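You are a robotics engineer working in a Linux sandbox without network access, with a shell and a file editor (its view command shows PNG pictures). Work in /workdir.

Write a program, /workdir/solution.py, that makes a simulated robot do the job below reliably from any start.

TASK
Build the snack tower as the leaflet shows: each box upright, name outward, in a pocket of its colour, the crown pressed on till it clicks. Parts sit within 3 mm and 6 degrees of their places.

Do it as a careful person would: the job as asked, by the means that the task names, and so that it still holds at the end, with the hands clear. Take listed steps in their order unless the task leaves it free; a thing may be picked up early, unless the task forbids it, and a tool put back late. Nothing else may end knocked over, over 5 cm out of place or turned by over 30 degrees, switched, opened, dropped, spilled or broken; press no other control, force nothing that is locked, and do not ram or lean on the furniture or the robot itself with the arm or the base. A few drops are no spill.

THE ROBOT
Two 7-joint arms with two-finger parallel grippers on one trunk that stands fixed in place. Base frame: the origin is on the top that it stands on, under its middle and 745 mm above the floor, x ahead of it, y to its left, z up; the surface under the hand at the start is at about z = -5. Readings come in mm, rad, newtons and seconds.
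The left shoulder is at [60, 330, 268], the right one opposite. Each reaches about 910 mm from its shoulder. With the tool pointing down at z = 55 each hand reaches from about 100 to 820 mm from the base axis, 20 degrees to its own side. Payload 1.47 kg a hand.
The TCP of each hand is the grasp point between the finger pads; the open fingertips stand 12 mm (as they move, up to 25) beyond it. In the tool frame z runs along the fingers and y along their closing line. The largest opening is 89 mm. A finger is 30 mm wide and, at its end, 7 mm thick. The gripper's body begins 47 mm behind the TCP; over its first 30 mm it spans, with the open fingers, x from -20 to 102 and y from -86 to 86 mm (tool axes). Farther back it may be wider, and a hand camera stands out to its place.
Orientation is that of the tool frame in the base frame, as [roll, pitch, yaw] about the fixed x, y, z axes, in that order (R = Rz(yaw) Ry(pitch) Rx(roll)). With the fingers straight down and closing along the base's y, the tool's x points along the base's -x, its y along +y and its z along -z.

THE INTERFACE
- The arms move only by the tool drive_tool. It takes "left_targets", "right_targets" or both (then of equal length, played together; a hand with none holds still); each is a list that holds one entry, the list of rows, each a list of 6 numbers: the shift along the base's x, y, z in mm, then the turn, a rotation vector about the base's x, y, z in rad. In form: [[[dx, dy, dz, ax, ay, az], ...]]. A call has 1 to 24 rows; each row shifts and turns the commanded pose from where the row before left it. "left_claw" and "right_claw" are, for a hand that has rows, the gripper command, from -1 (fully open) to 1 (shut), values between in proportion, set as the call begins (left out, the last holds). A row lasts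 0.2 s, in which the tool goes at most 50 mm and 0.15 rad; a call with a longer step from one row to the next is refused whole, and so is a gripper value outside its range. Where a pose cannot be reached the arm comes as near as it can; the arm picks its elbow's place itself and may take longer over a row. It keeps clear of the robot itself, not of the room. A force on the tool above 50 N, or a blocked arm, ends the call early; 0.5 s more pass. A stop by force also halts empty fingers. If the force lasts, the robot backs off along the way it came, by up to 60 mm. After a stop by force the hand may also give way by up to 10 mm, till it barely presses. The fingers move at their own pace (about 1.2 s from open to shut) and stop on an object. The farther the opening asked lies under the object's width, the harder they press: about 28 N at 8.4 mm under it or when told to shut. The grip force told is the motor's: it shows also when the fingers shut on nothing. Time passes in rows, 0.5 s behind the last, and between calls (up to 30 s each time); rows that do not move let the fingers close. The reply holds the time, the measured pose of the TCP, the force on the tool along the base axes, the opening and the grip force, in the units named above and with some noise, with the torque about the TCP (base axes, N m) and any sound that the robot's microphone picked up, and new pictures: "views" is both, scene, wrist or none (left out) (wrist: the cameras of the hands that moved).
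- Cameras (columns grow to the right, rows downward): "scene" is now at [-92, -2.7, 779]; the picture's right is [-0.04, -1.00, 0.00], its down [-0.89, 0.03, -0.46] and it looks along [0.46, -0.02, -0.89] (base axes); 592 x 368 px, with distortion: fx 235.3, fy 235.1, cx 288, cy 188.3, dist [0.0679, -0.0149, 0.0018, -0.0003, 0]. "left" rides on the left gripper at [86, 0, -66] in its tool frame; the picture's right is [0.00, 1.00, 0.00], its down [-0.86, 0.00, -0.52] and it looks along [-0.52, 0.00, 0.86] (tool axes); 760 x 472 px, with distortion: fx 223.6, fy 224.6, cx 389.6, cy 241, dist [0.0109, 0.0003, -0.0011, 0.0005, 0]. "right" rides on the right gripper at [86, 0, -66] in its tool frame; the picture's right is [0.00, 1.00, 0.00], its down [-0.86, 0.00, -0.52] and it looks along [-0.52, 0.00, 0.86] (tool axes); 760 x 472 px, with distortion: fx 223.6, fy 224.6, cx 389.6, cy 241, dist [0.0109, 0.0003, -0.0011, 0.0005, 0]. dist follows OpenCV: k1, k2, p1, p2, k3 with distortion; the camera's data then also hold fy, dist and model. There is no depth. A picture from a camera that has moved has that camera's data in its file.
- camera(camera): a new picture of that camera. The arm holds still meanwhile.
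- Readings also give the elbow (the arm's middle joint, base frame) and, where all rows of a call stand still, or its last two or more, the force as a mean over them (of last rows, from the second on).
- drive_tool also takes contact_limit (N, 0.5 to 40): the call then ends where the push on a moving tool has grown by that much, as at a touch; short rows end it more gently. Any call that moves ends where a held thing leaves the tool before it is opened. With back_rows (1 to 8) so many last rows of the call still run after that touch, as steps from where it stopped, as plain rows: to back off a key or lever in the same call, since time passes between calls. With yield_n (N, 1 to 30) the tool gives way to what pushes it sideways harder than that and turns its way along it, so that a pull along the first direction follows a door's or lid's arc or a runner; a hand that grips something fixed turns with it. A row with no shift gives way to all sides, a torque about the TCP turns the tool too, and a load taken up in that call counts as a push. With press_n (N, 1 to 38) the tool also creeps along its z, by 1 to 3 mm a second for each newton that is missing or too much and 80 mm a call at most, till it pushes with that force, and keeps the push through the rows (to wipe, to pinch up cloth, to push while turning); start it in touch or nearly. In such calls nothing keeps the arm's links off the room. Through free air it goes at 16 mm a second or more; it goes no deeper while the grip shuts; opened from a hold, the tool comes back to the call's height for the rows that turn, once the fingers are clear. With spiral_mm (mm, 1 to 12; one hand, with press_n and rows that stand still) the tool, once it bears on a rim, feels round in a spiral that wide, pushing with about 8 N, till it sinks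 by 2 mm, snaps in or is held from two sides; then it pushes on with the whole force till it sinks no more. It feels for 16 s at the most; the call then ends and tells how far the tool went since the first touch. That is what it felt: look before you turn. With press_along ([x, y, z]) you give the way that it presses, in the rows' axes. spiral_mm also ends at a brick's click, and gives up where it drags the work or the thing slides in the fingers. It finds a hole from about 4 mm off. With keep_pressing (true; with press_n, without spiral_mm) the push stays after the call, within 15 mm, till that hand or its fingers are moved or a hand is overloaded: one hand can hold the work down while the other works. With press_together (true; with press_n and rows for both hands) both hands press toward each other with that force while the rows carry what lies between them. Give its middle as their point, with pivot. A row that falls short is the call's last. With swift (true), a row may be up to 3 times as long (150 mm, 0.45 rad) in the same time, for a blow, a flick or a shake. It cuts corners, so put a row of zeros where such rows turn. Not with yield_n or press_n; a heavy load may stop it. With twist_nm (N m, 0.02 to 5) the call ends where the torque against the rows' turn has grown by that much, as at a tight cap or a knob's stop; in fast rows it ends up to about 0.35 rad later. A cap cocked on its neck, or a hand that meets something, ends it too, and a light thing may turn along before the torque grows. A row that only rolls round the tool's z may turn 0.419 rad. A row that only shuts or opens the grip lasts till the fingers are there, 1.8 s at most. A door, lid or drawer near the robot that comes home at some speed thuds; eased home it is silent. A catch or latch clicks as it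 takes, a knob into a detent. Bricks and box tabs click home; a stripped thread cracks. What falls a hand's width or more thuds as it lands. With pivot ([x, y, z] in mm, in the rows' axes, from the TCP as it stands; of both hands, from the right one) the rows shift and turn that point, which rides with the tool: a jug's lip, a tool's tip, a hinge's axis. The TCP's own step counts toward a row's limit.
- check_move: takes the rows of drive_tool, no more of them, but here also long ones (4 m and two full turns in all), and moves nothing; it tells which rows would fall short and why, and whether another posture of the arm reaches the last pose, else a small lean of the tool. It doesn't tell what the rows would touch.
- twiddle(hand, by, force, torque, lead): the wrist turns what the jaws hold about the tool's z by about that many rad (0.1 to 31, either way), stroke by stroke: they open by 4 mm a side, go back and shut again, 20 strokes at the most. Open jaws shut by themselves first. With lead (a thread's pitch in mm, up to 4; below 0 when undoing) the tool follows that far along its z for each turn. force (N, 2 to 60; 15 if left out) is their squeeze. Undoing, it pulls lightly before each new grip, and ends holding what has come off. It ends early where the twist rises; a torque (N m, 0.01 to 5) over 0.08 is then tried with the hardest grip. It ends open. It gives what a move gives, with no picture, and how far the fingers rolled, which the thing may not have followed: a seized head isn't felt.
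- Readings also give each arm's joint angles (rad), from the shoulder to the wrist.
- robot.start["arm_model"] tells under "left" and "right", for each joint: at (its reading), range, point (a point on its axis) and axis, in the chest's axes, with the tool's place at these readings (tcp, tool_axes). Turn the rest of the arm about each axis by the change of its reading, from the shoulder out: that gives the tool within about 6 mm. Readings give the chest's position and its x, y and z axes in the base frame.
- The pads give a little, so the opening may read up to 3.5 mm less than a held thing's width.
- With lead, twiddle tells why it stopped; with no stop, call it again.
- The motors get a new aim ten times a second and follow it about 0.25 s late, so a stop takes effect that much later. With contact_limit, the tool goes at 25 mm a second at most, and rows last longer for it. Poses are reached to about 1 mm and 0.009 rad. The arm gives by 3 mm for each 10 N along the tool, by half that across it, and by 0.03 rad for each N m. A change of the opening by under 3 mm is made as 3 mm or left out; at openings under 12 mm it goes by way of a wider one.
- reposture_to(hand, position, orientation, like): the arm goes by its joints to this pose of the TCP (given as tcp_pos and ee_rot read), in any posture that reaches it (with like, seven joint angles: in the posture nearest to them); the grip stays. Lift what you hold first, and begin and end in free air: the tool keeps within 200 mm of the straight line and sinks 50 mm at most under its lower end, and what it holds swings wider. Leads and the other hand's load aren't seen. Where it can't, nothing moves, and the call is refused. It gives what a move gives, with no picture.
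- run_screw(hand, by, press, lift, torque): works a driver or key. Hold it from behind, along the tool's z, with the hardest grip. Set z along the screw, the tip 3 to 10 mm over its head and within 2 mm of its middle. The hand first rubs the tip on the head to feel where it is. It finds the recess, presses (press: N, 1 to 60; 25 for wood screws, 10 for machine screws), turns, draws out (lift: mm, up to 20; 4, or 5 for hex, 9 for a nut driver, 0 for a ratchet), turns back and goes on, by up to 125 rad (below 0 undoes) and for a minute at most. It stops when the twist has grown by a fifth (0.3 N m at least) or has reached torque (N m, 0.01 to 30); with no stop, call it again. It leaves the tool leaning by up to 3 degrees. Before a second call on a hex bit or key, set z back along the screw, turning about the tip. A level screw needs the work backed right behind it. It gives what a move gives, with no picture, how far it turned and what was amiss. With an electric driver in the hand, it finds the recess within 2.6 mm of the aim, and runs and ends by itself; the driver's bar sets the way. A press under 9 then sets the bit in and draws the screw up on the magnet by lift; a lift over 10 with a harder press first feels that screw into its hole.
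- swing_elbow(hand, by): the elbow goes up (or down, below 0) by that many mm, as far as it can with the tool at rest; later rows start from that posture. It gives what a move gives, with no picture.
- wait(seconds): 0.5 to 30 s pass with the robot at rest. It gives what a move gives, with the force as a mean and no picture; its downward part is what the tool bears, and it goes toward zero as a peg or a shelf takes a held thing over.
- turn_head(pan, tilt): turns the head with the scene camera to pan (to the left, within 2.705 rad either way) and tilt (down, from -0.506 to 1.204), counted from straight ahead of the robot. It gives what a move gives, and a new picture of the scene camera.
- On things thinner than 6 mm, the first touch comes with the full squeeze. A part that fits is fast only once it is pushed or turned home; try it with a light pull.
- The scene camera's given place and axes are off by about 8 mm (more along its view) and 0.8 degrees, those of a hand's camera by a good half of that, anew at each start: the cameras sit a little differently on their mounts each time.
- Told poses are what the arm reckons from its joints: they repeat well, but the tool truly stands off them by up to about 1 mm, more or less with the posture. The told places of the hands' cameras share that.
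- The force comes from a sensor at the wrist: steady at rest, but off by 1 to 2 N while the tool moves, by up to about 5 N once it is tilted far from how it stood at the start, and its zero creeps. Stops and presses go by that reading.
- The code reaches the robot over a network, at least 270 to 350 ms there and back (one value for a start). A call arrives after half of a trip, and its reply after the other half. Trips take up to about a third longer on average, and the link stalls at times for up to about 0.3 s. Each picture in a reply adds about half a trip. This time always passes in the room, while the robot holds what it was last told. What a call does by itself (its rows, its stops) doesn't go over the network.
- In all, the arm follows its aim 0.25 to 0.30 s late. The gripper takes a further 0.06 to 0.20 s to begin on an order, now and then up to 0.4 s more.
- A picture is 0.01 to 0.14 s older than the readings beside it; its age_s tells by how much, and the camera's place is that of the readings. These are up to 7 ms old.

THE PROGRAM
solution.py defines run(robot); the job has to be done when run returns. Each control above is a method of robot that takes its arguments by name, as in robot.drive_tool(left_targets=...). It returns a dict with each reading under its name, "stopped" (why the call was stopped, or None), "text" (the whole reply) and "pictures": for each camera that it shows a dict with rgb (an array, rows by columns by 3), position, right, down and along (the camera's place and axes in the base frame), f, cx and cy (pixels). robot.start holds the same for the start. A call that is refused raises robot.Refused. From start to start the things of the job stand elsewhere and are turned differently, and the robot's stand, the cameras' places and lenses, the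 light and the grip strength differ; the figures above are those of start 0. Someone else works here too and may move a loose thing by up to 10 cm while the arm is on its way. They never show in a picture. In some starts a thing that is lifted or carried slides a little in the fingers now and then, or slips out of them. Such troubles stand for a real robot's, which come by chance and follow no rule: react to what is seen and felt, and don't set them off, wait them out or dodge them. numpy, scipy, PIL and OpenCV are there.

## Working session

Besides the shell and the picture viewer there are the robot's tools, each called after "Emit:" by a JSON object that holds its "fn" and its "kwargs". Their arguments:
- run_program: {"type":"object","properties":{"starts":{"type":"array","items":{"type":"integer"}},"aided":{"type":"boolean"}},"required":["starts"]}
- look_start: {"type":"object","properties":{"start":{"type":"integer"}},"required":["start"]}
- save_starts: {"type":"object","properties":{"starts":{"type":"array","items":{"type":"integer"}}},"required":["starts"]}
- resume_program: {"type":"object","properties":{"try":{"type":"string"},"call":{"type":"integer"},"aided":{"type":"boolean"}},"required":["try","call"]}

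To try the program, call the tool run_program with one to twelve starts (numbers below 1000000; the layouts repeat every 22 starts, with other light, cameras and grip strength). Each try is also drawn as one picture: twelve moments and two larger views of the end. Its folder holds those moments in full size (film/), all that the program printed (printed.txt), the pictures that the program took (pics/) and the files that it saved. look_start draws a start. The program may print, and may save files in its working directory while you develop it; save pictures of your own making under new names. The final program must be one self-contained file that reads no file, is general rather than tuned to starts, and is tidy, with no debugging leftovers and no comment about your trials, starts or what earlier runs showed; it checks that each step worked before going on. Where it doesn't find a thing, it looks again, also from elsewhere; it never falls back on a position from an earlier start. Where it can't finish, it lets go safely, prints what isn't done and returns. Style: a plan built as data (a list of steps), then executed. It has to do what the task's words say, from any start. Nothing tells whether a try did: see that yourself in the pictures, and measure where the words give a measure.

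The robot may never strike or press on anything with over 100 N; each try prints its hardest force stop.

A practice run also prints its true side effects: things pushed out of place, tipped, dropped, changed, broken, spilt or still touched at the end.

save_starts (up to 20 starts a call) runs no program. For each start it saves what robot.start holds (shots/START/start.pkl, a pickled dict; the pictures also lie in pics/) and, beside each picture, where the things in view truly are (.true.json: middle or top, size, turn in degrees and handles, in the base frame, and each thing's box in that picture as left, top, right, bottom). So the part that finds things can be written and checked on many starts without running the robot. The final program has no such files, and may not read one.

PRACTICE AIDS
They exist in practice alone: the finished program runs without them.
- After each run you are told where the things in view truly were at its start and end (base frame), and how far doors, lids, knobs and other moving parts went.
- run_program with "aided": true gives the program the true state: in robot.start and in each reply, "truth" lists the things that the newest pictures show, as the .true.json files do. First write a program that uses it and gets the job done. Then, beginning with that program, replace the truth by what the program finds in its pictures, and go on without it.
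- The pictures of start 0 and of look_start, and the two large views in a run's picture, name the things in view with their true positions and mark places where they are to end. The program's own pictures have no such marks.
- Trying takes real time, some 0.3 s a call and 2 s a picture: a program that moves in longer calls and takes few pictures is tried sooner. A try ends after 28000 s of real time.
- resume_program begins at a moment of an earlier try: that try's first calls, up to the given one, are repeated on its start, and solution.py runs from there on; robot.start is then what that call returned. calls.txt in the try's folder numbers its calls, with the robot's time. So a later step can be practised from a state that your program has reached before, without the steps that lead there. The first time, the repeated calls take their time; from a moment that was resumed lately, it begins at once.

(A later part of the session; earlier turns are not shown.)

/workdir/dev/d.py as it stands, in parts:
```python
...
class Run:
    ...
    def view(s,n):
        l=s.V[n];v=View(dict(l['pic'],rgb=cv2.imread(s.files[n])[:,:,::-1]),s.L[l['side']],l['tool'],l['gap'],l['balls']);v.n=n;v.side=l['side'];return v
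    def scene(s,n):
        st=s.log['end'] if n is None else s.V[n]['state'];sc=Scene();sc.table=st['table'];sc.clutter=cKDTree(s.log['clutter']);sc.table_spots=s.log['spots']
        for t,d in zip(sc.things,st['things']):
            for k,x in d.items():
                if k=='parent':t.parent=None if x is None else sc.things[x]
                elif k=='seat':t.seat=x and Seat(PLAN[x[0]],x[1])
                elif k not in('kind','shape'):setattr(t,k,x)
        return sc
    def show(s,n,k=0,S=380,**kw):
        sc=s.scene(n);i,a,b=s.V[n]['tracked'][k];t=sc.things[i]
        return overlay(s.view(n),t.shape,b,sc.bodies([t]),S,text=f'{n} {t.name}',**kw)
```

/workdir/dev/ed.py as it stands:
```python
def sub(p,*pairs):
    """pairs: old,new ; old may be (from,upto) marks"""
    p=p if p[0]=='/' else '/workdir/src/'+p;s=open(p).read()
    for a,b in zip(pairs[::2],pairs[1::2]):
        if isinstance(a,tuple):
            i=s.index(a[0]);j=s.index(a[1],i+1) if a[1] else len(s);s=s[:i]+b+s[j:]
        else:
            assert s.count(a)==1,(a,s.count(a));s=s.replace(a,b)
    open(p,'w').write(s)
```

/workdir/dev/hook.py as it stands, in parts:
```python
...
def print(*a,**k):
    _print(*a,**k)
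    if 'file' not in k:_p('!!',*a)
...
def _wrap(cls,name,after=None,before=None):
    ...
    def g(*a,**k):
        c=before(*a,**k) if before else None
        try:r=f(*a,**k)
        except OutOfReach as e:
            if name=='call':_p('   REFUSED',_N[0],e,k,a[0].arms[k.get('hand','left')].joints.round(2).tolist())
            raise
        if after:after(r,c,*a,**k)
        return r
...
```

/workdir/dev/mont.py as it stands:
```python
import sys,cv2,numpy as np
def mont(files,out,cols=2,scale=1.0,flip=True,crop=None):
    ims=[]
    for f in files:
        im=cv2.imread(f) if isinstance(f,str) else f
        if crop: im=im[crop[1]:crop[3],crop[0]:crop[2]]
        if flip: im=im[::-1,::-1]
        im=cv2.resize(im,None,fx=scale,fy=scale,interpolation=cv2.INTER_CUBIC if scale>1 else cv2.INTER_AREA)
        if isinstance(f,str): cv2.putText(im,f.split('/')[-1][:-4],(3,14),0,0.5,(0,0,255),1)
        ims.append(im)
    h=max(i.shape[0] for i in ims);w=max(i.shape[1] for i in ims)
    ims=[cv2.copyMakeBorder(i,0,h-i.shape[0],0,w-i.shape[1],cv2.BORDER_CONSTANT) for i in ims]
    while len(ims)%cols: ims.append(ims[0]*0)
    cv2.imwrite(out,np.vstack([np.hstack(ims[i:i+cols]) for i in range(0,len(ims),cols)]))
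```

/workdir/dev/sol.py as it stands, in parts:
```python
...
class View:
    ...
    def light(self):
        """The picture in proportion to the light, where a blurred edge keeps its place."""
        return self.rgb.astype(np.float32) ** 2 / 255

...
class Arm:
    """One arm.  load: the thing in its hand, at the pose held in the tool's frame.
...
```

Emit:
{"fn": "run_program", "kwargs": {"starts": [0,1,2,3,5,6], "aided": true}}

```text
start 0: the program ran to its end; ended at 853 s after 461 calls; force stops 0; side effects: tw tier is still touched; picture: runs/016_start0/film.png
truly, at the start (base frame, mm): tower base middle [293.0, 7.0, 10.0], turned -77.0 degrees; tower drum middle [428.0, 194.0, 43.0], turned 77.0 degrees; upper tier middle [506.0, -117.0, 36.0], turned -77.0 degrees; wafer snack box middle [213.0, 163.0, 33.0], turned -170.0 degrees; cracker snack box middle [269.0, 173.0, 33.0], turned 111.0 degrees; wafer snack box middle [126.0, 27.0, 33.0], turned -55.0 degrees; cracker snack box middle [169.0, 228.0, 33.0], turned 25.0 degrees; wafer snack box middle [179.0, 298.0, 33.0], turned -112.0 degrees; cracker snack box middle [369.0, 402.0, 33.0], turned 99.0 degrees; wafer snack box middle [459.0, 1.0, 33.0], turned -64.0 degrees; cracker snack box middle [110.0, 81.0, 33.0], turned 32.0 degrees; coconut snack box middle [69.0, 198.0, 26.0], turned -138.0 degrees; coconut snack box middle [253.0, 347.0, 26.0], turned -79.0 degrees; coconut snack box middle [424.0, 342.0, 26.0], turned -135.0 degrees; coconut snack box middle [256.0, 233.0, 26.0], turned 179.0 degrees; large ribbon hoop middle [336.0, -205.0, 14.0], turned -77.0 degrees
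truly, at the end (base frame, mm): tower base middle [293.0, 7.0, 10.0], turned -77.0 degrees; tower drum middle [293.0, 7.0, 57.0], turned 103.0 degrees; upper tier middle [294.0, 6.0, 244.0], turned 13.0 degrees; wafer snack box middle [309.0, -59.0, 47.0], turned 14.0 degrees; cracker snack box middle [329.0, 64.0, 47.0], turned 148.0 degrees; wafer snack box middle [359.0, 23.0, 47.0], turned 103.0 degrees; cracker snack box middle [235.0, 42.0, 47.0], turned -122.0 degrees; wafer snack box middle [278.0, 74.0, 47.0], turned -166.0 degrees; cracker snack box middle [351.0, -29.0, 47.0], turned 58.0 degrees; wafer snack box middle [227.0, -8.0, 47.0], turned -77.0 degrees; cracker snack box middle [258.0, -51.0, 47.0], turned -32.0 degrees; coconut snack box middle [69.0, 198.0, 26.0], turned -138.0 degrees; coconut snack box middle [253.0, 347.0, 26.0], turned -79.0 degrees; coconut snack box middle [424.0, 342.0, 26.0], turned -135.0 degrees; coconut snack box middle [256.0, 233.0, 26.0], turned 179.0 degrees; large ribbon hoop middle [289.0, 6.0, 44.0], turned -76.0 degrees
fit yellow box: the right hand did not get where it was sent
fit yellow box: the right hand did not get where it was sent
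fit green box: the right hand did not get where it was sent
fit green box: the right hand did not get where it was sent
fit green box: the right hand did not get where it was sent
fit large hoop: the left hand did not get where it was sent
fit tier: the drum is no longer where it was
fit tier: the drum is no longer where it was
fit tier: the drum is no longer where it was
fit tier: the drum is no longer where it was
fit tier: the drum is no longer where it was
fit tier: the drum is no longer where it was
fit tier: the drum is no longer where it was
fit tier: the drum is no longer where it was
Not done: Step(action='fit', part='tier', on='drum', facing='base', sighted_by='drum', radius=0, height=79, turns=(0, 90, 180, 270))
END real 762 cpu 49 sim 852 calls 461 pics 114

start 1: the program ran to its end; ended at 844 s after 410 calls; force stops 0; side effects: tw tier is still touched; picture: runs/016_start1/film.png
truly, at the start (base frame, mm): tower base middle [321.0, -371.0, 9.0], turned -89.0 degrees; tower drum middle [500.0, 43.0, 41.0], turned 19.0 degrees; upper tier middle [507.0, -568.0, 35.0], turned -83.0 degrees; wafer snack box middle [374.0, -224.0, 31.0], turned 47.0 degrees; cracker snack box middle [283.0, -79.0, 31.0], turned 32.0 degrees; wafer snack box middle [333.0, -146.0, 31.0], turned 179.0 degrees; cracker snack box middle [312.0, -201.0, 31.0], turned -24.0 degrees; wafer snack box middle [485.0, -248.0, 31.0], turned -102.0 degrees; cracker snack box middle [193.0, -134.0, 31.0], turned -124.0 degrees; wafer snack box middle [551.0, -365.0, 31.0], turned 1.0 degrees; cracker snack box middle [500.0, -33.0, 31.0], turned 175.0 degrees; coconut snack box middle [270.0, -19.0, 25.0], turned 118.0 degrees; coconut snack box middle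 [225.0, -241.0, 25.0], turned -22.0 degrees; coconut snack box middle [457.0, -184.0, 25.0], turned 46.0 degrees; coconut snack box middle [368.0, -91.0, 25.0], turned -135.0 degrees; large ribbon hoop middle [157.0, -613.0, 13.0], turned 109.0 degrees
truly, at the end (base frame, mm): tower base middle [321.0, -370.0, 9.0], turned -89.0 degrees; tower drum middle [321.0, -371.0, 55.0], turned -180.0 degrees; upper tier middle [322.0, -370.0, 243.0], turned 90.0 degrees; wafer snack box middle [321.0, -439.0, 45.0], turned 0.0 degrees; cracker snack box middle [368.0, -322.0, 45.0], turned 136.0 degrees; wafer snack box middle [320.0, -302.0, 45.0], turned -179.0 degrees; cracker snack box middle [272.0, -323.0, 45.0], turned -133.0 degrees; wafer snack box middle [389.0, -370.0, 45.0], turned 91.0 degrees; cracker snack box middle [274.0, -419.0, 45.0], turned -44.0 degrees; wafer snack box middle [253.0, -371.0, 45.0], turned -90.0 degrees; cracker snack box middle [369.0, -418.0, 45.0], turned 46.0 degrees; coconut snack box middle [270.0, -19.0, 25.0], turned 118.0 degrees; coconut snack box middle [225.0, -241.0, 25.0], turned -22.0 degrees; coconut snack box middle [457.0, -184.0, 25.0], turned 46.0 degrees; coconut snack box middle [368.0, -91.0, 25.0], turned -135.0 degrees; large ribbon hoop middle [322.0, -365.0, 43.0], turned -179.0 degrees
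fit tier: the drum is no longer where it was
fit tier: the drum is no longer where it was
fit tier: the drum is no longer where it was
fit tier: the drum is no longer where it was
fit tier: the drum is no longer where it was
fit tier: the drum is no longer where it was
fit tier: the drum is no longer where it was
fit tier: the drum is no longer where it was
Not done: Step(action='fit', part='tier', on='drum', facing='base', sighted_by='drum', radius=0, height=79, turns=(0, 90, 180, 270))
END real 766 cpu 49 sim 843 calls 410 pics 116

start 2: the program ran to its end; ended at 772 s after 408 calls; force stops 0; side effects: tw tier is still touched; picture: runs/016_start2/film.png
truly, at the start (base frame, mm): tower base middle [390.0, -300.0, 10.0], turned 108.0 degrees; tower drum middle [352.0, 26.0, 42.0], turned -148.0 degrees; upper tier middle [504.0, -502.0, 36.0], turned -109.0 degrees; wafer snack box middle [310.0, -139.0, 32.0], turned -44.0 degrees; cracker snack box middle [184.0, -266.0, 32.0], turned 57.0 degrees; wafer snack box middle [497.0, -137.0, 32.0], turned -12.0 degrees; cracker snack box middle [187.0, -170.0, 32.0], turned -164.0 degrees; wafer snack box middle [274.0, -83.0, 32.0], turned 108.0 degrees; cracker snack box middle [513.0, -28.0, 32.0], turned 68.0 degrees; wafer snack box middle [559.0, -247.0, 32.0], turned 51.0 degrees; cracker snack box middle [123.0, 2.0, 32.0], turned -18.0 degrees; coconut snack box middle [200.0, -35.0, 26.0], turned 146.0 degrees; coconut snack box middle [522.0, 51.0, 26.0], turned 144.0 degrees; coconut snack box middle [364.0, -99.0, 26.0], turned -128.0 degrees; coconut snack box middle [549.0, -164.0, 26.0], turned -81.0 degrees; large ribbon hoop middle [157.0, -530.0, 14.0], turned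 125.0 degrees
truly, at the end (base frame, mm): tower base middle [390.0, -300.0, 10.0], turned 108.0 degrees; tower drum middle [390.0, -300.0, 56.0], turned 18.0 degrees; upper tier middle [389.0, -302.0, 244.0], turned -73.0 degrees; wafer snack box middle [369.0, -236.0, 46.0], turned -162.0 degrees; cracker snack box middle [329.0, -269.0, 46.0], turned -116.0 degrees; wafer snack box middle [411.0, -364.0, 46.0], turned 18.0 degrees; cracker snack box middle [420.0, -239.0, 46.0], turned 153.0 degrees; wafer snack box middle [326.0, -320.0, 46.0], turned -72.0 degrees; cracker snack box middle [359.0, -360.0, 46.0], turned -27.0 degrees; wafer snack box middle [454.0, -279.0, 46.0], turned 108.0 degrees; cracker snack box middle [450.0, -330.0, 46.0], turned 64.0 degrees; coconut snack box middle [200.0, -35.0, 26.0], turned 146.0 degrees; coconut snack box middle [522.0, 51.0, 26.0], turned 144.0 degrees; coconut snack box middle [364.0, -99.0, 26.0], turned -128.0 degrees; coconut snack box middle [549.0, -164.0, 26.0], turned -81.0 degrees; large ribbon hoop middle [381.0, -303.0, 44.0], turned -72.0 degrees
fit green box: the left hand did not get where it was sent
fit tier: the drum is no longer where it was
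fit tier: the drum is no longer where it was
fit tier: the drum is no longer where it was
fit tier: the drum is no longer where it was
fit tier: the drum is no longer where it was
fit tier: the drum is no longer where it was
fit tier: a part is no longer where it was
fit tier: the drum is no longer where it was
Not done: Step(action='fit', part='tier', on='drum', facing='base', sighted_by='drum', radius=0, height=79, turns=(0, 90, 180, 270))
END real 745 cpu 48 sim 771 calls 408 pics 115

start 3: the program ran to its end; ended at 733 s after 351 calls; force stops 0; side effects: tw hoop large is still touched; picture: runs/016_start3/film.png
truly, at the start (base frame, mm): tower base middle [273.0, -114.0, 6.0], turned -100.0 degrees; tower drum middle [448.0, -119.0, 38.0], turned -143.0 degrees; upper tier middle [486.0, -310.0, 31.0], turned -90.0 degrees; wafer snack box middle [346.0, 82.0, 28.0], turned -92.0 degrees; cracker snack box middle [236.0, 95.0, 28.0], turned 113.0 degrees; wafer snack box middle [277.0, 162.0, 28.0], turned -61.0 degrees; cracker snack box middle [492.0, 213.0, 28.0], turned 101.0 degrees; wafer snack box middle [345.0, 169.0, 28.0], turned -45.0 degrees; cracker snack box middle [294.0, 34.0, 28.0], turned -31.0 degrees; wafer snack box middle [411.0, -194.0, 28.0], turned -90.0 degrees; cracker snack box middle [479.0, -5.0, 28.0], turned 58.0 degrees; coconut snack box middle [315.0, 263.0, 21.0], turned -154.0 degrees; coconut snack box middle [179.0, 131.0, 21.0], turned 164.0 degrees; coconut snack box middle [242.0, 263.0, 21.0], turned 30.0 degrees; coconut snack box middle [431.0, 197.0, 21.0], turned -99.0 degrees; large ribbon hoop middle [260.0, -328.0, 9.0], turned -93.0 degrees
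truly, at the end (base frame, mm): tower base middle [269.0, -119.0, 6.0], turned -98.0 degrees; tower drum middle [269.0, -119.0, 52.0], turned 172.0 degrees; upper tier middle [486.0, -310.0, 31.0], turned -90.0 degrees; wafer snack box middle [260.0, -186.0, 42.0], turned -8.0 degrees; cracker snack box middle [228.0, -65.0, 42.0], turned -144.0 degrees; wafer snack box middle [279.0, -52.0, 42.0], turned 172.0 degrees; cracker snack box middle [324.0, -79.0, 42.0], turned 127.0 degrees; wafer snack box middle [202.0, -110.0, 42.0], turned -98.0 degrees; cracker snack box middle [309.0, -174.0, 42.0], turned 37.0 degrees; wafer snack box middle [337.0, -129.0, 42.0], turned 82.0 degrees; cracker snack box middle [215.0, -160.0, 42.0], turned -53.0 degrees; coconut snack box middle [315.0, 263.0, 21.0], turned -154.0 degrees; coconut snack box middle [179.0, 131.0, 21.0], turned 164.0 degrees; coconut snack box middle [242.0, 263.0, 21.0], turned 30.0 degrees; coconut snack box middle [431.0, 197.0, 21.0], turned -99.0 degrees; large ribbon hoop middle [316.0, 94.0, 123.0], turned -46.0 degrees
fit large hoop: the left hand did not get where it was sent
fit large hoop: the left hand did not get where it was sent
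fit large hoop: the large hoop has shifted in the hand
fit large hoop: the large hoop has shifted in the hand
fit large hoop: the large hoop has shifted in the hand
fit large hoop: the large hoop has shifted in the hand
fit large hoop: the large hoop has shifted in the hand
fit large hoop: the large hoop has shifted in the hand
Not done: Step(action='fit', part='large hoop', on='base', facing='base', sighted_by='base', radius=0, height=30, turns=(0,))
END real 693 cpu 51 sim 732 calls 351 pics 94

start 5: the program ran to its end; ended at 504 s after 247 calls; force stops 0; side effects: tw hoop large is still touched; picture: runs/016_start5/film.png
truly, at the start (base frame, mm): tower base middle [326.0, -403.0, 7.0], turned 5.0 degrees; tower drum middle [466.0, -353.0, 39.0], turned 178.0 degrees; upper tier middle [541.0, -558.0, 33.0], turned -84.0 degrees; cracker snack box middle [544.0, -44.0, 29.0], turned -35.0 degrees; wafer snack box middle [532.0, -290.0, 29.0], turned -31.0 degrees; cracker snack box middle [154.0, -67.0, 29.0], turned 129.0 degrees; wafer snack box middle [332.0, -87.0, 29.0], turned 76.0 degrees; cracker snack box middle [168.0, -244.0, 29.0], turned 127.0 degrees; wafer snack box middle [274.0, -80.0, 29.0], turned 26.0 degrees; cracker snack box middle [471.0, -193.0, 29.0], turned 15.0 degrees; coconut snack box middle [285.0, -256.0, 23.0], turned 114.0 degrees; coconut snack box middle [382.0, -203.0, 23.0], turned 46.0 degrees; coconut snack box middle [471.0, -258.0, 23.0], turned 97.0 degrees; coconut snack box middle [112.0, -169.0, 23.0], turned -45.0 degrees; large ribbon hoop middle [314.0, -610.0, 11.0], turned -82.0 degrees; small ribbon hoop middle [526.0, -707.0, 6.0], turned -78.0 degrees
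truly, at the end (base frame, mm): tower base middle [326.0, -403.0, 7.0], turned 5.0 degrees; tower drum middle [326.0, -403.0, 53.0], turned 5.0 degrees; upper tier middle [541.0, -558.0, 33.0], turned -84.0 degrees; wafer snack box middle [258.0, -409.0, 43.0], turned -85.0 degrees; cracker snack box middle [369.0, -351.0, 43.0], turned 140.0 degrees; wafer snack box middle [333.0, -471.0, 43.0], turned 6.0 degrees; cracker snack box middle [274.0, -360.0, 43.0], turned -130.0 degrees; wafer snack box middle [319.0, -335.0, 43.0], turned -175.0 degrees; cracker snack box middle [282.0, -456.0, 43.0], turned -40.0 degrees; wafer snack box middle [393.0, -397.0, 43.0], turned 95.0 degrees; cracker snack box middle [379.0, -446.0, 43.0], turned 50.0 degrees; coconut snack box middle [285.0, -256.0, 23.0], turned 114.0 degrees; coconut snack box middle [382.0, -203.0, 23.0], turned 46.0 degrees; coconut snack box middle [471.0, -258.0, 23.0], turned 97.0 degrees; coconut snack box middle [112.0, -169.0, 23.0], turned -45.0 degrees; large ribbon hoop middle [315.0, -610.0, 125.0], turned -80.0 degrees
fit large hoop: the large hoop has shifted in the hand
fit large hoop: the large hoop has shifted in the hand
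fit large hoop: the large hoop has shifted in the hand
fit large hoop: the large hoop has shifted in the hand
fit large hoop: the large hoop has shifted in the hand
fit large hoop: the large hoop has shifted in the hand
fit large hoop: the large hoop has shifted in the hand
fit large hoop: the large hoop has shifted in the hand
Not done: Step(action='fit', part='large hoop', on='base', facing='base', sighted_by='base', radius=0, height=30, turns=(0,))
END real 500 cpu 41 sim 504 calls 247 pics 74

start 6: the program ran to its end; ended at 215 s after 121 calls; force stops 0; side effects: none; picture: runs/016_start6/film.png
truly, at the start (base frame, mm): tower base middle [326.0, -225.0, 14.0], turned -85.0 degrees; tower drum middle [426.0, -63.0, 47.0], turned 81.0 degrees; upper tier middle [383.0, -398.0, 40.0], turned -175.0 degrees; wafer snack box middle [189.0, -174.0, 36.0], turned 164.0 degrees; cracker snack box middle [474.0, 122.0, 36.0], turned 84.0 degrees; wafer snack box middle [181.0, -232.0, 36.0], turned 16.0 degrees; cracker snack box middle [490.0, -300.0, 36.0], turned 59.0 degrees; wafer snack box middle [113.0, -175.0, 36.0], turned 45.0 degrees; cracker snack box middle [342.0, -73.0, 36.0], turned 26.0 degrees; wafer snack box middle [250.0, -49.0, 36.0], turned 36.0 degrees; cracker snack box middle [472.0, -217.0, 36.0], turned 27.0 degrees; coconut snack box middle [110.0, -16.0, 30.0], turned 167.0 degrees; coconut snack box middle [206.0, 72.0, 30.0], turned 48.0 degrees; coconut snack box middle [367.0, 118.0, 30.0], turned -179.0 degrees; coconut snack box middle [333.0, 2.0, 30.0], turned -134.0 degrees; large ribbon hoop middle [212.0, -446.0, 18.0], turned 3.0 degrees
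truly, at the end (base frame, mm): tower base middle [326.0, -225.0, 14.0], turned -85.0 degrees; tower drum middle [326.0, -225.0, 61.0], turned 5.0 degrees; upper tier middle [383.0, -398.0, 40.0], turned -175.0 degrees; wafer snack box middle [189.0, -174.0, 36.0], turned 164.0 degrees; cracker snack box middle [474.0, 122.0, 36.0], turned 84.0 degrees; wafer snack box middle [181.0, -232.0, 36.0], turned 16.0 degrees; cracker snack box middle [490.0, -300.0, 36.0], turned 59.0 degrees; wafer snack box middle [113.0, -175.0, 36.0], turned 45.0 degrees; cracker snack box middle [342.0, -73.0, 36.0], turned 26.0 degrees; wafer snack box middle [259.0, -231.0, 50.0], turned -85.0 degrees; cracker snack box middle [472.0, -217.0, 36.0], turned 27.0 degrees; coconut snack box middle [110.0, -16.0, 30.0], turned 167.0 degrees; coconut snack box middle [206.0, 72.0, 30.0], turned 48.0 degrees; coconut snack box middle [367.0, 118.0, 30.0], turned -179.0 degrees; coconut snack box middle [333.0, 2.0, 30.0], turned -134.0 degrees; large ribbon hoop middle [212.0, -446.0, 18.0], turned 3.0 degrees
fit yellow box: the left hand did not get where it was sent
fit yellow box: the left hand did not get where it was sent
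fit yellow box: the left hand did not get where it was sent
fit yellow box: the left hand did not get where it was sent
fit yellow box: the left hand did not get where it was sent
fit yellow box: the left hand did not get where it was sent
fit yellow box: the left hand did not get where it was sent
fit yellow box: the left hand did not get where it was sent
Not done: Step(action='fit', part='yellow box', on='base', facing='base', sighted_by='base', radius=68, height=14, turns=(0, 90, 180, 270))
END real 236 cpu 34 sim 215 calls 121 pics 26
```

```bash
cd /workdir
grep -h "REFUSED\|POSTURE\|SPIRAL\|   call" runs/016*/trace.txt | cut -c1-330 | head -24; grep -c "True" runs/016*/trace.txt; grep -B8 -m1 '!!' runs/016_start6/trace.txt | cut -c1-150
```

```text
   REFUSED 91 reposture_to was refused: it found no way there; nothing moved {'hand': 'right', 'like': [1.1169801645762425, 0.60343822416923, 0.24193305324903244, 1.3777856281571816, 0.1351313082332611, 1.139949945614445, 1.658625000000001], 'position': [183.2065511651, 296.6035647126579, 183.37842995610814], 'orientation': [-3.
   REFUSED 93 reposture_to was refused: it found no way there; nothing moved {'hand': 'right', 'like': [1.1169801645762425, 0.60343822416923, 0.24193305324903244, 1.3777856281571816, 0.1351313082332611, 1.139949945614445, 1.658625000000001], 'position': [183.2065511651, 296.6035647126579, 183.37842995610814], 'orientation': [-3.
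   REFUSED 95 reposture_to was refused: it found no way there; nothing moved {'hand': 'right', 'like': [1.1169801645762425, 0.60343822416923, 0.24193305324903244, 1.3777856281571816, 0.1351313082332611, 1.139949945614445, 1.658625000000001], 'position': [183.2065511651, 296.6035647126579, 183.37842995610814], 'orientation': [-3.
   REFUSED 96 reposture_to was refused: it found no way there; nothing moved {'hand': 'right', 'like': [1.0534900822881212, 0.490219112084615, 0.23946652662451623, 1.5118928140785908, 0.11706565411663056, 1.1214749728072224, 1.1348125000000004], 'position': [214.13652420246748, 260.70330925351936, 194.98618446628114], 'orientati
   REFUSED 98 reposture_to was refused: it found no way there; nothing moved {'hand': 'right', 'like': [1.0534900822881212, 0.490219112084615, 0.23946652662451623, 1.5118928140785908, 0.11706565411663056, 1.1214749728072224, 1.1348125000000004], 'position': [214.13652420246748, 260.70330925351936, 194.98618446628114], 'orientati
   REFUSED 124 reposture_to was refused: it found no way there; nothing moved {'hand': 'right', 'like': [0.8408968831149364, 0.6496885657944383, 0.5035777981096664, 1.4350653539786618, 0.25504503222631647, 1.091111105673841, -1.6103750000000001], 'position': [186.15443379738906, 295.3635758786933, 182.05375035369667], 'orientati
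   REFUSED 126 reposture_to was refused: it found no way there; nothing moved {'hand': 'right', 'like': [0.8408968831149364, 0.6496885657944383, 0.5035777981096664, 1.4350653539786618, 0.25504503222631647, 1.091111105673841, -1.6103750000000001], 'position': [186.15443379738906, 295.3635758786933, 182.05375035369667], 'orientati
   REFUSED 130 reposture_to was refused: it found no way there; nothing moved {'hand': 'left', 'like': [-0.6787675770469418, -1.4638692569823448, 0.7270639286252265, 2.8512532759859064, 0.5180054797845455, 1.8438690412659895, -0.9245000000000003], 'position': [183.2065511650998, 296.6035647126578, 183.37842995610708], 'orientati
   REFUSED 132 reposture_to was refused: it found no way there; nothing moved {'hand': 'left', 'like': [-0.6787675770469418, -1.4638692569823448, 0.7270639286252265, 2.8512532759859064, 0.5180054797845455, 1.8438690412659895, -0.9245000000000003], 'position': [183.2065511650998, 296.6035647126578, 183.37842995610708], 'orientati
   REFUSED 134 reposture_to was refused: it found no way there; nothing moved {'hand': 'left', 'like': [-0.6787675770469418, -1.4638692569823448, 0.7270639286252265, 2.8512532759859064, 0.5180054797845455, 1.8438690412659895, -0.9245000000000003], 'position': [183.2065511650998, 296.6035647126578, 183.37842995610708], 'orientati
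   REFUSED 216 reposture_to was refused: it found no way there; nothing moved {'hand': 'right', 'like': [1.3768987476410397, 0.3658796040416558, 0.00026991707411806715, 1.6893237599244255, -0.00010912290511403712, 1.0863893042474526, -2.1953750000000003], 'position': [169.5160493334475, 228.4000584618933, 185.11025349951348], 'o
   REFUSED 218 reposture_to was refused: it found no way there; nothing moved {'hand': 'right', 'like': [1.3768987476410397, 0.3658796040416558, 0.00026991707411806715, 1.6893237599244255, -0.00010912290511403712, 1.0863893042474526, -2.1953750000000003], 'position': [169.5160493334475, 228.4000584618933, 185.11025349951348], 'o
   REFUSED 219 reposture_to was refused: it found no way there; nothing moved {'hand': 'right', 'like': [1.2584493738205198, 0.2894398020208279, 0.018634958537059033, 1.7811618799622129, -0.0035545614525570187, 1.0726946521237264, -1.2636875], 'position': [219.0664167011049, 193.64626584443656, 190.7987316504973], 'orientation':
   REFUSED 221 reposture_to was refused: it found no way there; nothing moved {'hand': 'right', 'like': [1.2584493738205198, 0.2894398020208279, 0.018634958537059033, 1.7811618799622129, -0.0035545614525570187, 1.0726946521237264, -1.2636875], 'position': [219.0664167011049, 193.64626584443656, 190.7987316504973], 'orientation':
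   REFUSED 223 reposture_to was refused: it found no way there; nothing moved {'hand': 'right', 'like': [1.166322501729474, 0.5214514549356459, 0.16735561206202942, 1.4510670807210788, 0.12221329947062372, 1.3434742178867864, -2.2915000000000005], 'position': [172.93515025040472, 229.97220374535337, 184.61481501375658], 'orienta
   REFUSED 224 reposture_to was refused: it found no way there; nothing moved {'hand': 'right', 'like': [1.183661250864737, 0.38822572746782297, 0.09767780603101471, 1.6365335403605394, 0.05860664973531186, 1.2057371089433933, -1.5487500000000003], 'position': [208.1365123407128, 205.4656350384912, 187.93925116391185], 'orientat
   REFUSED 225 reposture_to was refused: it found no way there; nothing moved {'hand': 'right', 'like': [1.1923306254323687, 0.3216128637339115, 0.06283890301550736, 1.7292667701802698, 0.02680332486765593, 1.1368685544716968, -1.177375], 'position': [224.9942299424701, 191.15723642823679, 190.3947604218385], 'orientation': [-3.
   REFUSED 227 reposture_to was refused: it found no way there; nothing moved {'hand': 'right', 'like': [1.1662424129616582, 0.521457937353902, 0.16746201526389948, 1.4510682765774212, 0.1221614664300259, 1.3434694009765122, 0.8501250000000001], 'position': [172.93515025040475, 229.97220374535328, 184.61481501375647], 'orientati
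   REFUSED 229 reposture_to was refused: it found no way there; nothing moved {'hand': 'right', 'like': [1.1662424129616582, 0.521457937353902, 0.16746201526389948, 1.4510682765774212, 0.1221614664300259, 1.3434694009765122, 0.8501250000000001], 'position': [172.93515025040475, 229.97220374535328, 184.61481501375647], 'orientati
   REFUSED 230 reposture_to was refused: it found no way there; nothing moved {'hand': 'right', 'like': [1.1676212064808291, 0.453728968676951, 0.14223100763194974, 1.5460341382887106, 0.08558073321501294, 1.2732347004882563, 0.4370625000000001], 'position': [190.44514648592744, 218.1669328196501, 185.98370608465103], 'orientati
   REFUSED 234 reposture_to was refused: it found no way there; nothing moved {'hand': 'left', 'like': [-0.6126421608419952, -1.4891144355678771, 0.6863597180468964, 2.8415810491320856, 0.6954970362581991, 1.9830534908878166, 0.009624999999999594], 'position': [172.93515025040463, 229.9722037453533, 184.61481501375692], 'orienta
   REFUSED 236 reposture_to was refused: it found no way there; nothing moved {'hand': 'left', 'like': [-0.6126421608419952, -1.4891144355678771, 0.6863597180468964, 2.8415810491320856, 0.6954970362581991, 1.9830534908878166, 0.009624999999999594], 'position': [172.93515025040463, 229.9722037453533, 184.61481501375692], 'orienta
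   REFUSED 261 reposture_to was refused: it found no way there; nothing moved {'hand': 'left', 'like': [1.2428022253812632, 0.4577818285655642, 0.00046995086029328427, 1.6492968877871386, -0.00024161911084238528, 1.0345139938368044, -1.6696250000000001], 'position': [248.75431589372297, -225.40665745349423, 152.45025349951374], 
   REFUSED 263 reposture_to was refused: it found no way there; nothing moved {'hand': 'left', 'like': [1.2428022253812632, 0.4577818285655642, 0.00046995086029328427, 1.6492968877871386, -0.00024161911084238528, 1.0345139938368044, -1.6696250000000001], 'position': [248.75431589372297, -225.40665745349423, 152.45025349951374], 
runs/016_start0/trace.txt:12
runs/016_start1/trace.txt:14
runs/016_start2/trace.txt:17
runs/016_start3/trace.txt:16
runs/016_start5/trace.txt:7
runs/016_start6/trace.txt:1
   track drum [19] OK m1.67 q1.16 s0.98 w11294 [-0.4  0.3  0.2  0.1 -0.1  0.6]
   track base [19] OK m1.94 q1.43 s1.08 w17145 [ 0.2  0.3 -0.   0.  -0.   0. ]
   feel (2, 4) False [ 0.3  0.4  1.5 -0.1  0.1  0.1] [-1.   0.6  2.2]
   track drum [20] OK m1.88 q1.16 s1.18 w3563 [ 0.1 -0.1 -0.  -0.  -0.   0.4]
MOVE call 55 t136 yellow box left 0 c1 w18 g0 lean 0/0 [ 188.6 -174.    -0.5] [ 258.5 -230.4   13.5]
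   REFUSED 56 reposture_to was refused: it found no way there; nothing moved {'hand': 'left', 'like': [1.3210267492814645, 0.20201927116271678, -0.000
   REFUSED 57 reposture_to was refused: it found no way there; nothing moved {'hand': 'left', 'like': [1.1965133746407322, 0.3620096355813584, 0.03291
   REFUSED 59 reposture_to was refused: it found no way there; nothing moved {'hand': 'left', 'like': [1.1965133746407322, 0.3620096355813584, 0.03291
!! fit yellow box: the left hand did not get where it was sent
```

```bash
cd /workdir && python3 - <<'E'
import re
for f in ('016_start6','016_start3','016_start2'):
  k=0
  for l in open(f'runs/{f}/trace.txt'):
    if 'REFUSED' in l and k<9:
        k+=1;l=re.sub(r'(\.\d\d)\d+(e-\d+)?',r'\1',l);print(f,l.replace('reposture_to was refused: ','').replace("; nothing moved",'').strip()[8:])
E
python3 - <<'E'
from sys import path;path.append('/workdir/dev')
from ed import sub
sub('/workdir/dev/hook.py',"e,k,a[0].arms","str(e)[-50:],k.get('hand'),np.round(k.get('position',0)),np.round(k.get('like',0),2).tolist(),'from',a[0].arms")
E
```

```text
016_start6 56 it found no way there {'hand': 'left', 'like': [1.32, 0.20, -0.00, 1.90, 3.89, 1.03, -2.09], 'position': [188.64, -173.98, 189.04], 'orientation': [3.14, -4.44, 2.86]} [1.07, 0.52, 0.07, 1.42, -0.03, 1.21, -0.34]
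016_start6 57 it found no way there {'hand': 'left', 'like': [1.19, 0.36, 0.03, 1.66, -0.01, 1.11, -1.21], 'position': [254.08, -206.67, 196.89], 'orientation': [-3.14, 0.00, -2.45]} [1.07, 0.52, 0.07, 1.42, -0.03, 1.21, -0.34]
016_start6 59 it found no way there {'hand': 'left', 'like': [1.19, 0.36, 0.03, 1.66, -0.01, 1.11, -1.21], 'position': [254.08, -206.67, 196.89], 'orientation': [-3.14, 0.00, -2.45]} [1.15, 0.44, 0.04, 1.54, -0.02, 1.16, -0.78]
016_start6 61 it found no way there {'hand': 'left', 'like': [1.32, 0.20, 2.71, 1.90, -6.32, 1.03, 1.04], 'position': [188.64, -173.98, 189.04], 'orientation': [-3.14, 2.22, -0.27]} [1.12, 0.38, 0.1, 1.63, -0.04, 1.13, -1.07]
016_start6 63 it found no way there {'hand': 'left', 'like': [1.32, 0.20, 2.71, 1.90, -6.32, 1.03, 1.04], 'position': [188.64, -173.98, 189.04], 'orientation': [-3.14, 2.22, -0.27]} [1.2, 0.29, 0.08, 1.77, -0.03, 1.08, -0.01]
016_start6 64 it found no way there {'hand': 'left', 'like': [1.26, 0.24, 0.03, 1.83, -0.01, 1.05, 0.51], 'position': [206.22, -184.61, 192.17], 'orientation': [-3.13, -0.00, -0.78]} [1.2, 0.29, 0.08, 1.77, -0.03, 1.08, -0.01]
016_start6 65 it found no way there {'hand': 'left', 'like': [1.23, 0.26, 0.05, 1.80, -0.02, 1.06, 0.25], 'position': [215.33, -189.54, 193.64], 'orientation': [-3.13, -0.00, -1.03]} [1.2, 0.29, 0.08, 1.77, -0.03, 1.08, -0.01]
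016_start6 67 it found no way there {'hand': 'left', 'like': [1.26, 0.24, 0.03, 1.83, -0.01, 1.05, 0.51], 'position': [206.22, -184.61, 192.17], 'orientation': [-3.13, -0.00, -0.78]} [1.22, 0.28, 0.07, 1.78, -0.02, 1.08, 0.13]
016_start6 88 it found no way there {'hand': 'left', 'like': [1.35, 0.38, -0.00, 1.65, 9.07, 1.10, 1.64], 'position': [180.69, -231.74, 189.04], 'orientation': [-3.14, 2.22, 0.28]} [1.23, 0.44, 0.0, 1.52, 0.0, 1.17, -0.26]
016_start3 294 it found no way there {'hand': 'left', 'like': [1.20, 0.86, 0.19, 1.00, 0.10, 1.34, 1.28], 'position': [174.73, -326.08, 150.22], 'orientation': [3.14, 0.26, -0.03]} [0.12, 0.11, 0.08, 1.52, 0.05, 1.54, 0.66]
016_start3 296 it found no way there {'hand': 'left', 'like': [1.20, 0.86, 0.19, 1.00, 0.10, 1.34, 1.28], 'position': [174.73, -326.08, 150.22], 'orientation': [3.14, 0.26, -0.03]} [0.66, 0.5, 0.15, 1.26, 0.07, 1.45, 0.97]
016_start3 298 it found no way there {'hand': 'left', 'like': [1.20, 0.86, 0.19, 1.00, 0.10, 1.34, 1.28], 'position': [174.73, -326.08, 150.22], 'orientation': [3.14, 0.26, -0.03]} [0.93, 0.68, 0.18, 1.13, 0.08, 1.41, 1.13]
016_start3 300 it found no way there {'hand': 'left', 'like': [1.07, 1.04, 0.35, 0.77, 0.18, 1.52, 1.23], 'position': [178.80, -326.21, 148.54], 'orientation': [3.14, 0.52, -0.03]} [1.11, 0.78, 0.23, 1.11, 0.08, 1.33, 1.25]
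016_start2 197 it found no way there {'hand': 'left', 'like': [1.36, 0.50, 0.00, 1.47, -0.00, 1.15, 2.36], 'position': [184.55, -266.52, 183.82], 'orientation': [-3.14, -2.22, 0.99]} [0.99, 0.78, 0.03, 1.0, -0.02, 1.35, 0.55]
016_start2 199 it found no way there {'hand': 'left', 'like': [1.36, 0.50, 0.00, 1.47, -0.00, 1.15, 2.36], 'position': [184.55, -266.52, 183.82], 'orientation': [-3.14, -2.22, 0.99]} [1.18, 0.64, 0.02, 1.24, -0.01, 1.25, 1.46]
016_start2 201 it found no way there {'hand': 'left', 'like': [1.36, 0.50, 0.00, 1.47, -0.00, 1.15, 2.36], 'position': [184.55, -266.52, 183.82], 'orientation': [-3.14, -2.22, 0.99]} [1.3, 0.58, -0.02, 1.36, 0.01, 1.2, 1.9]
```

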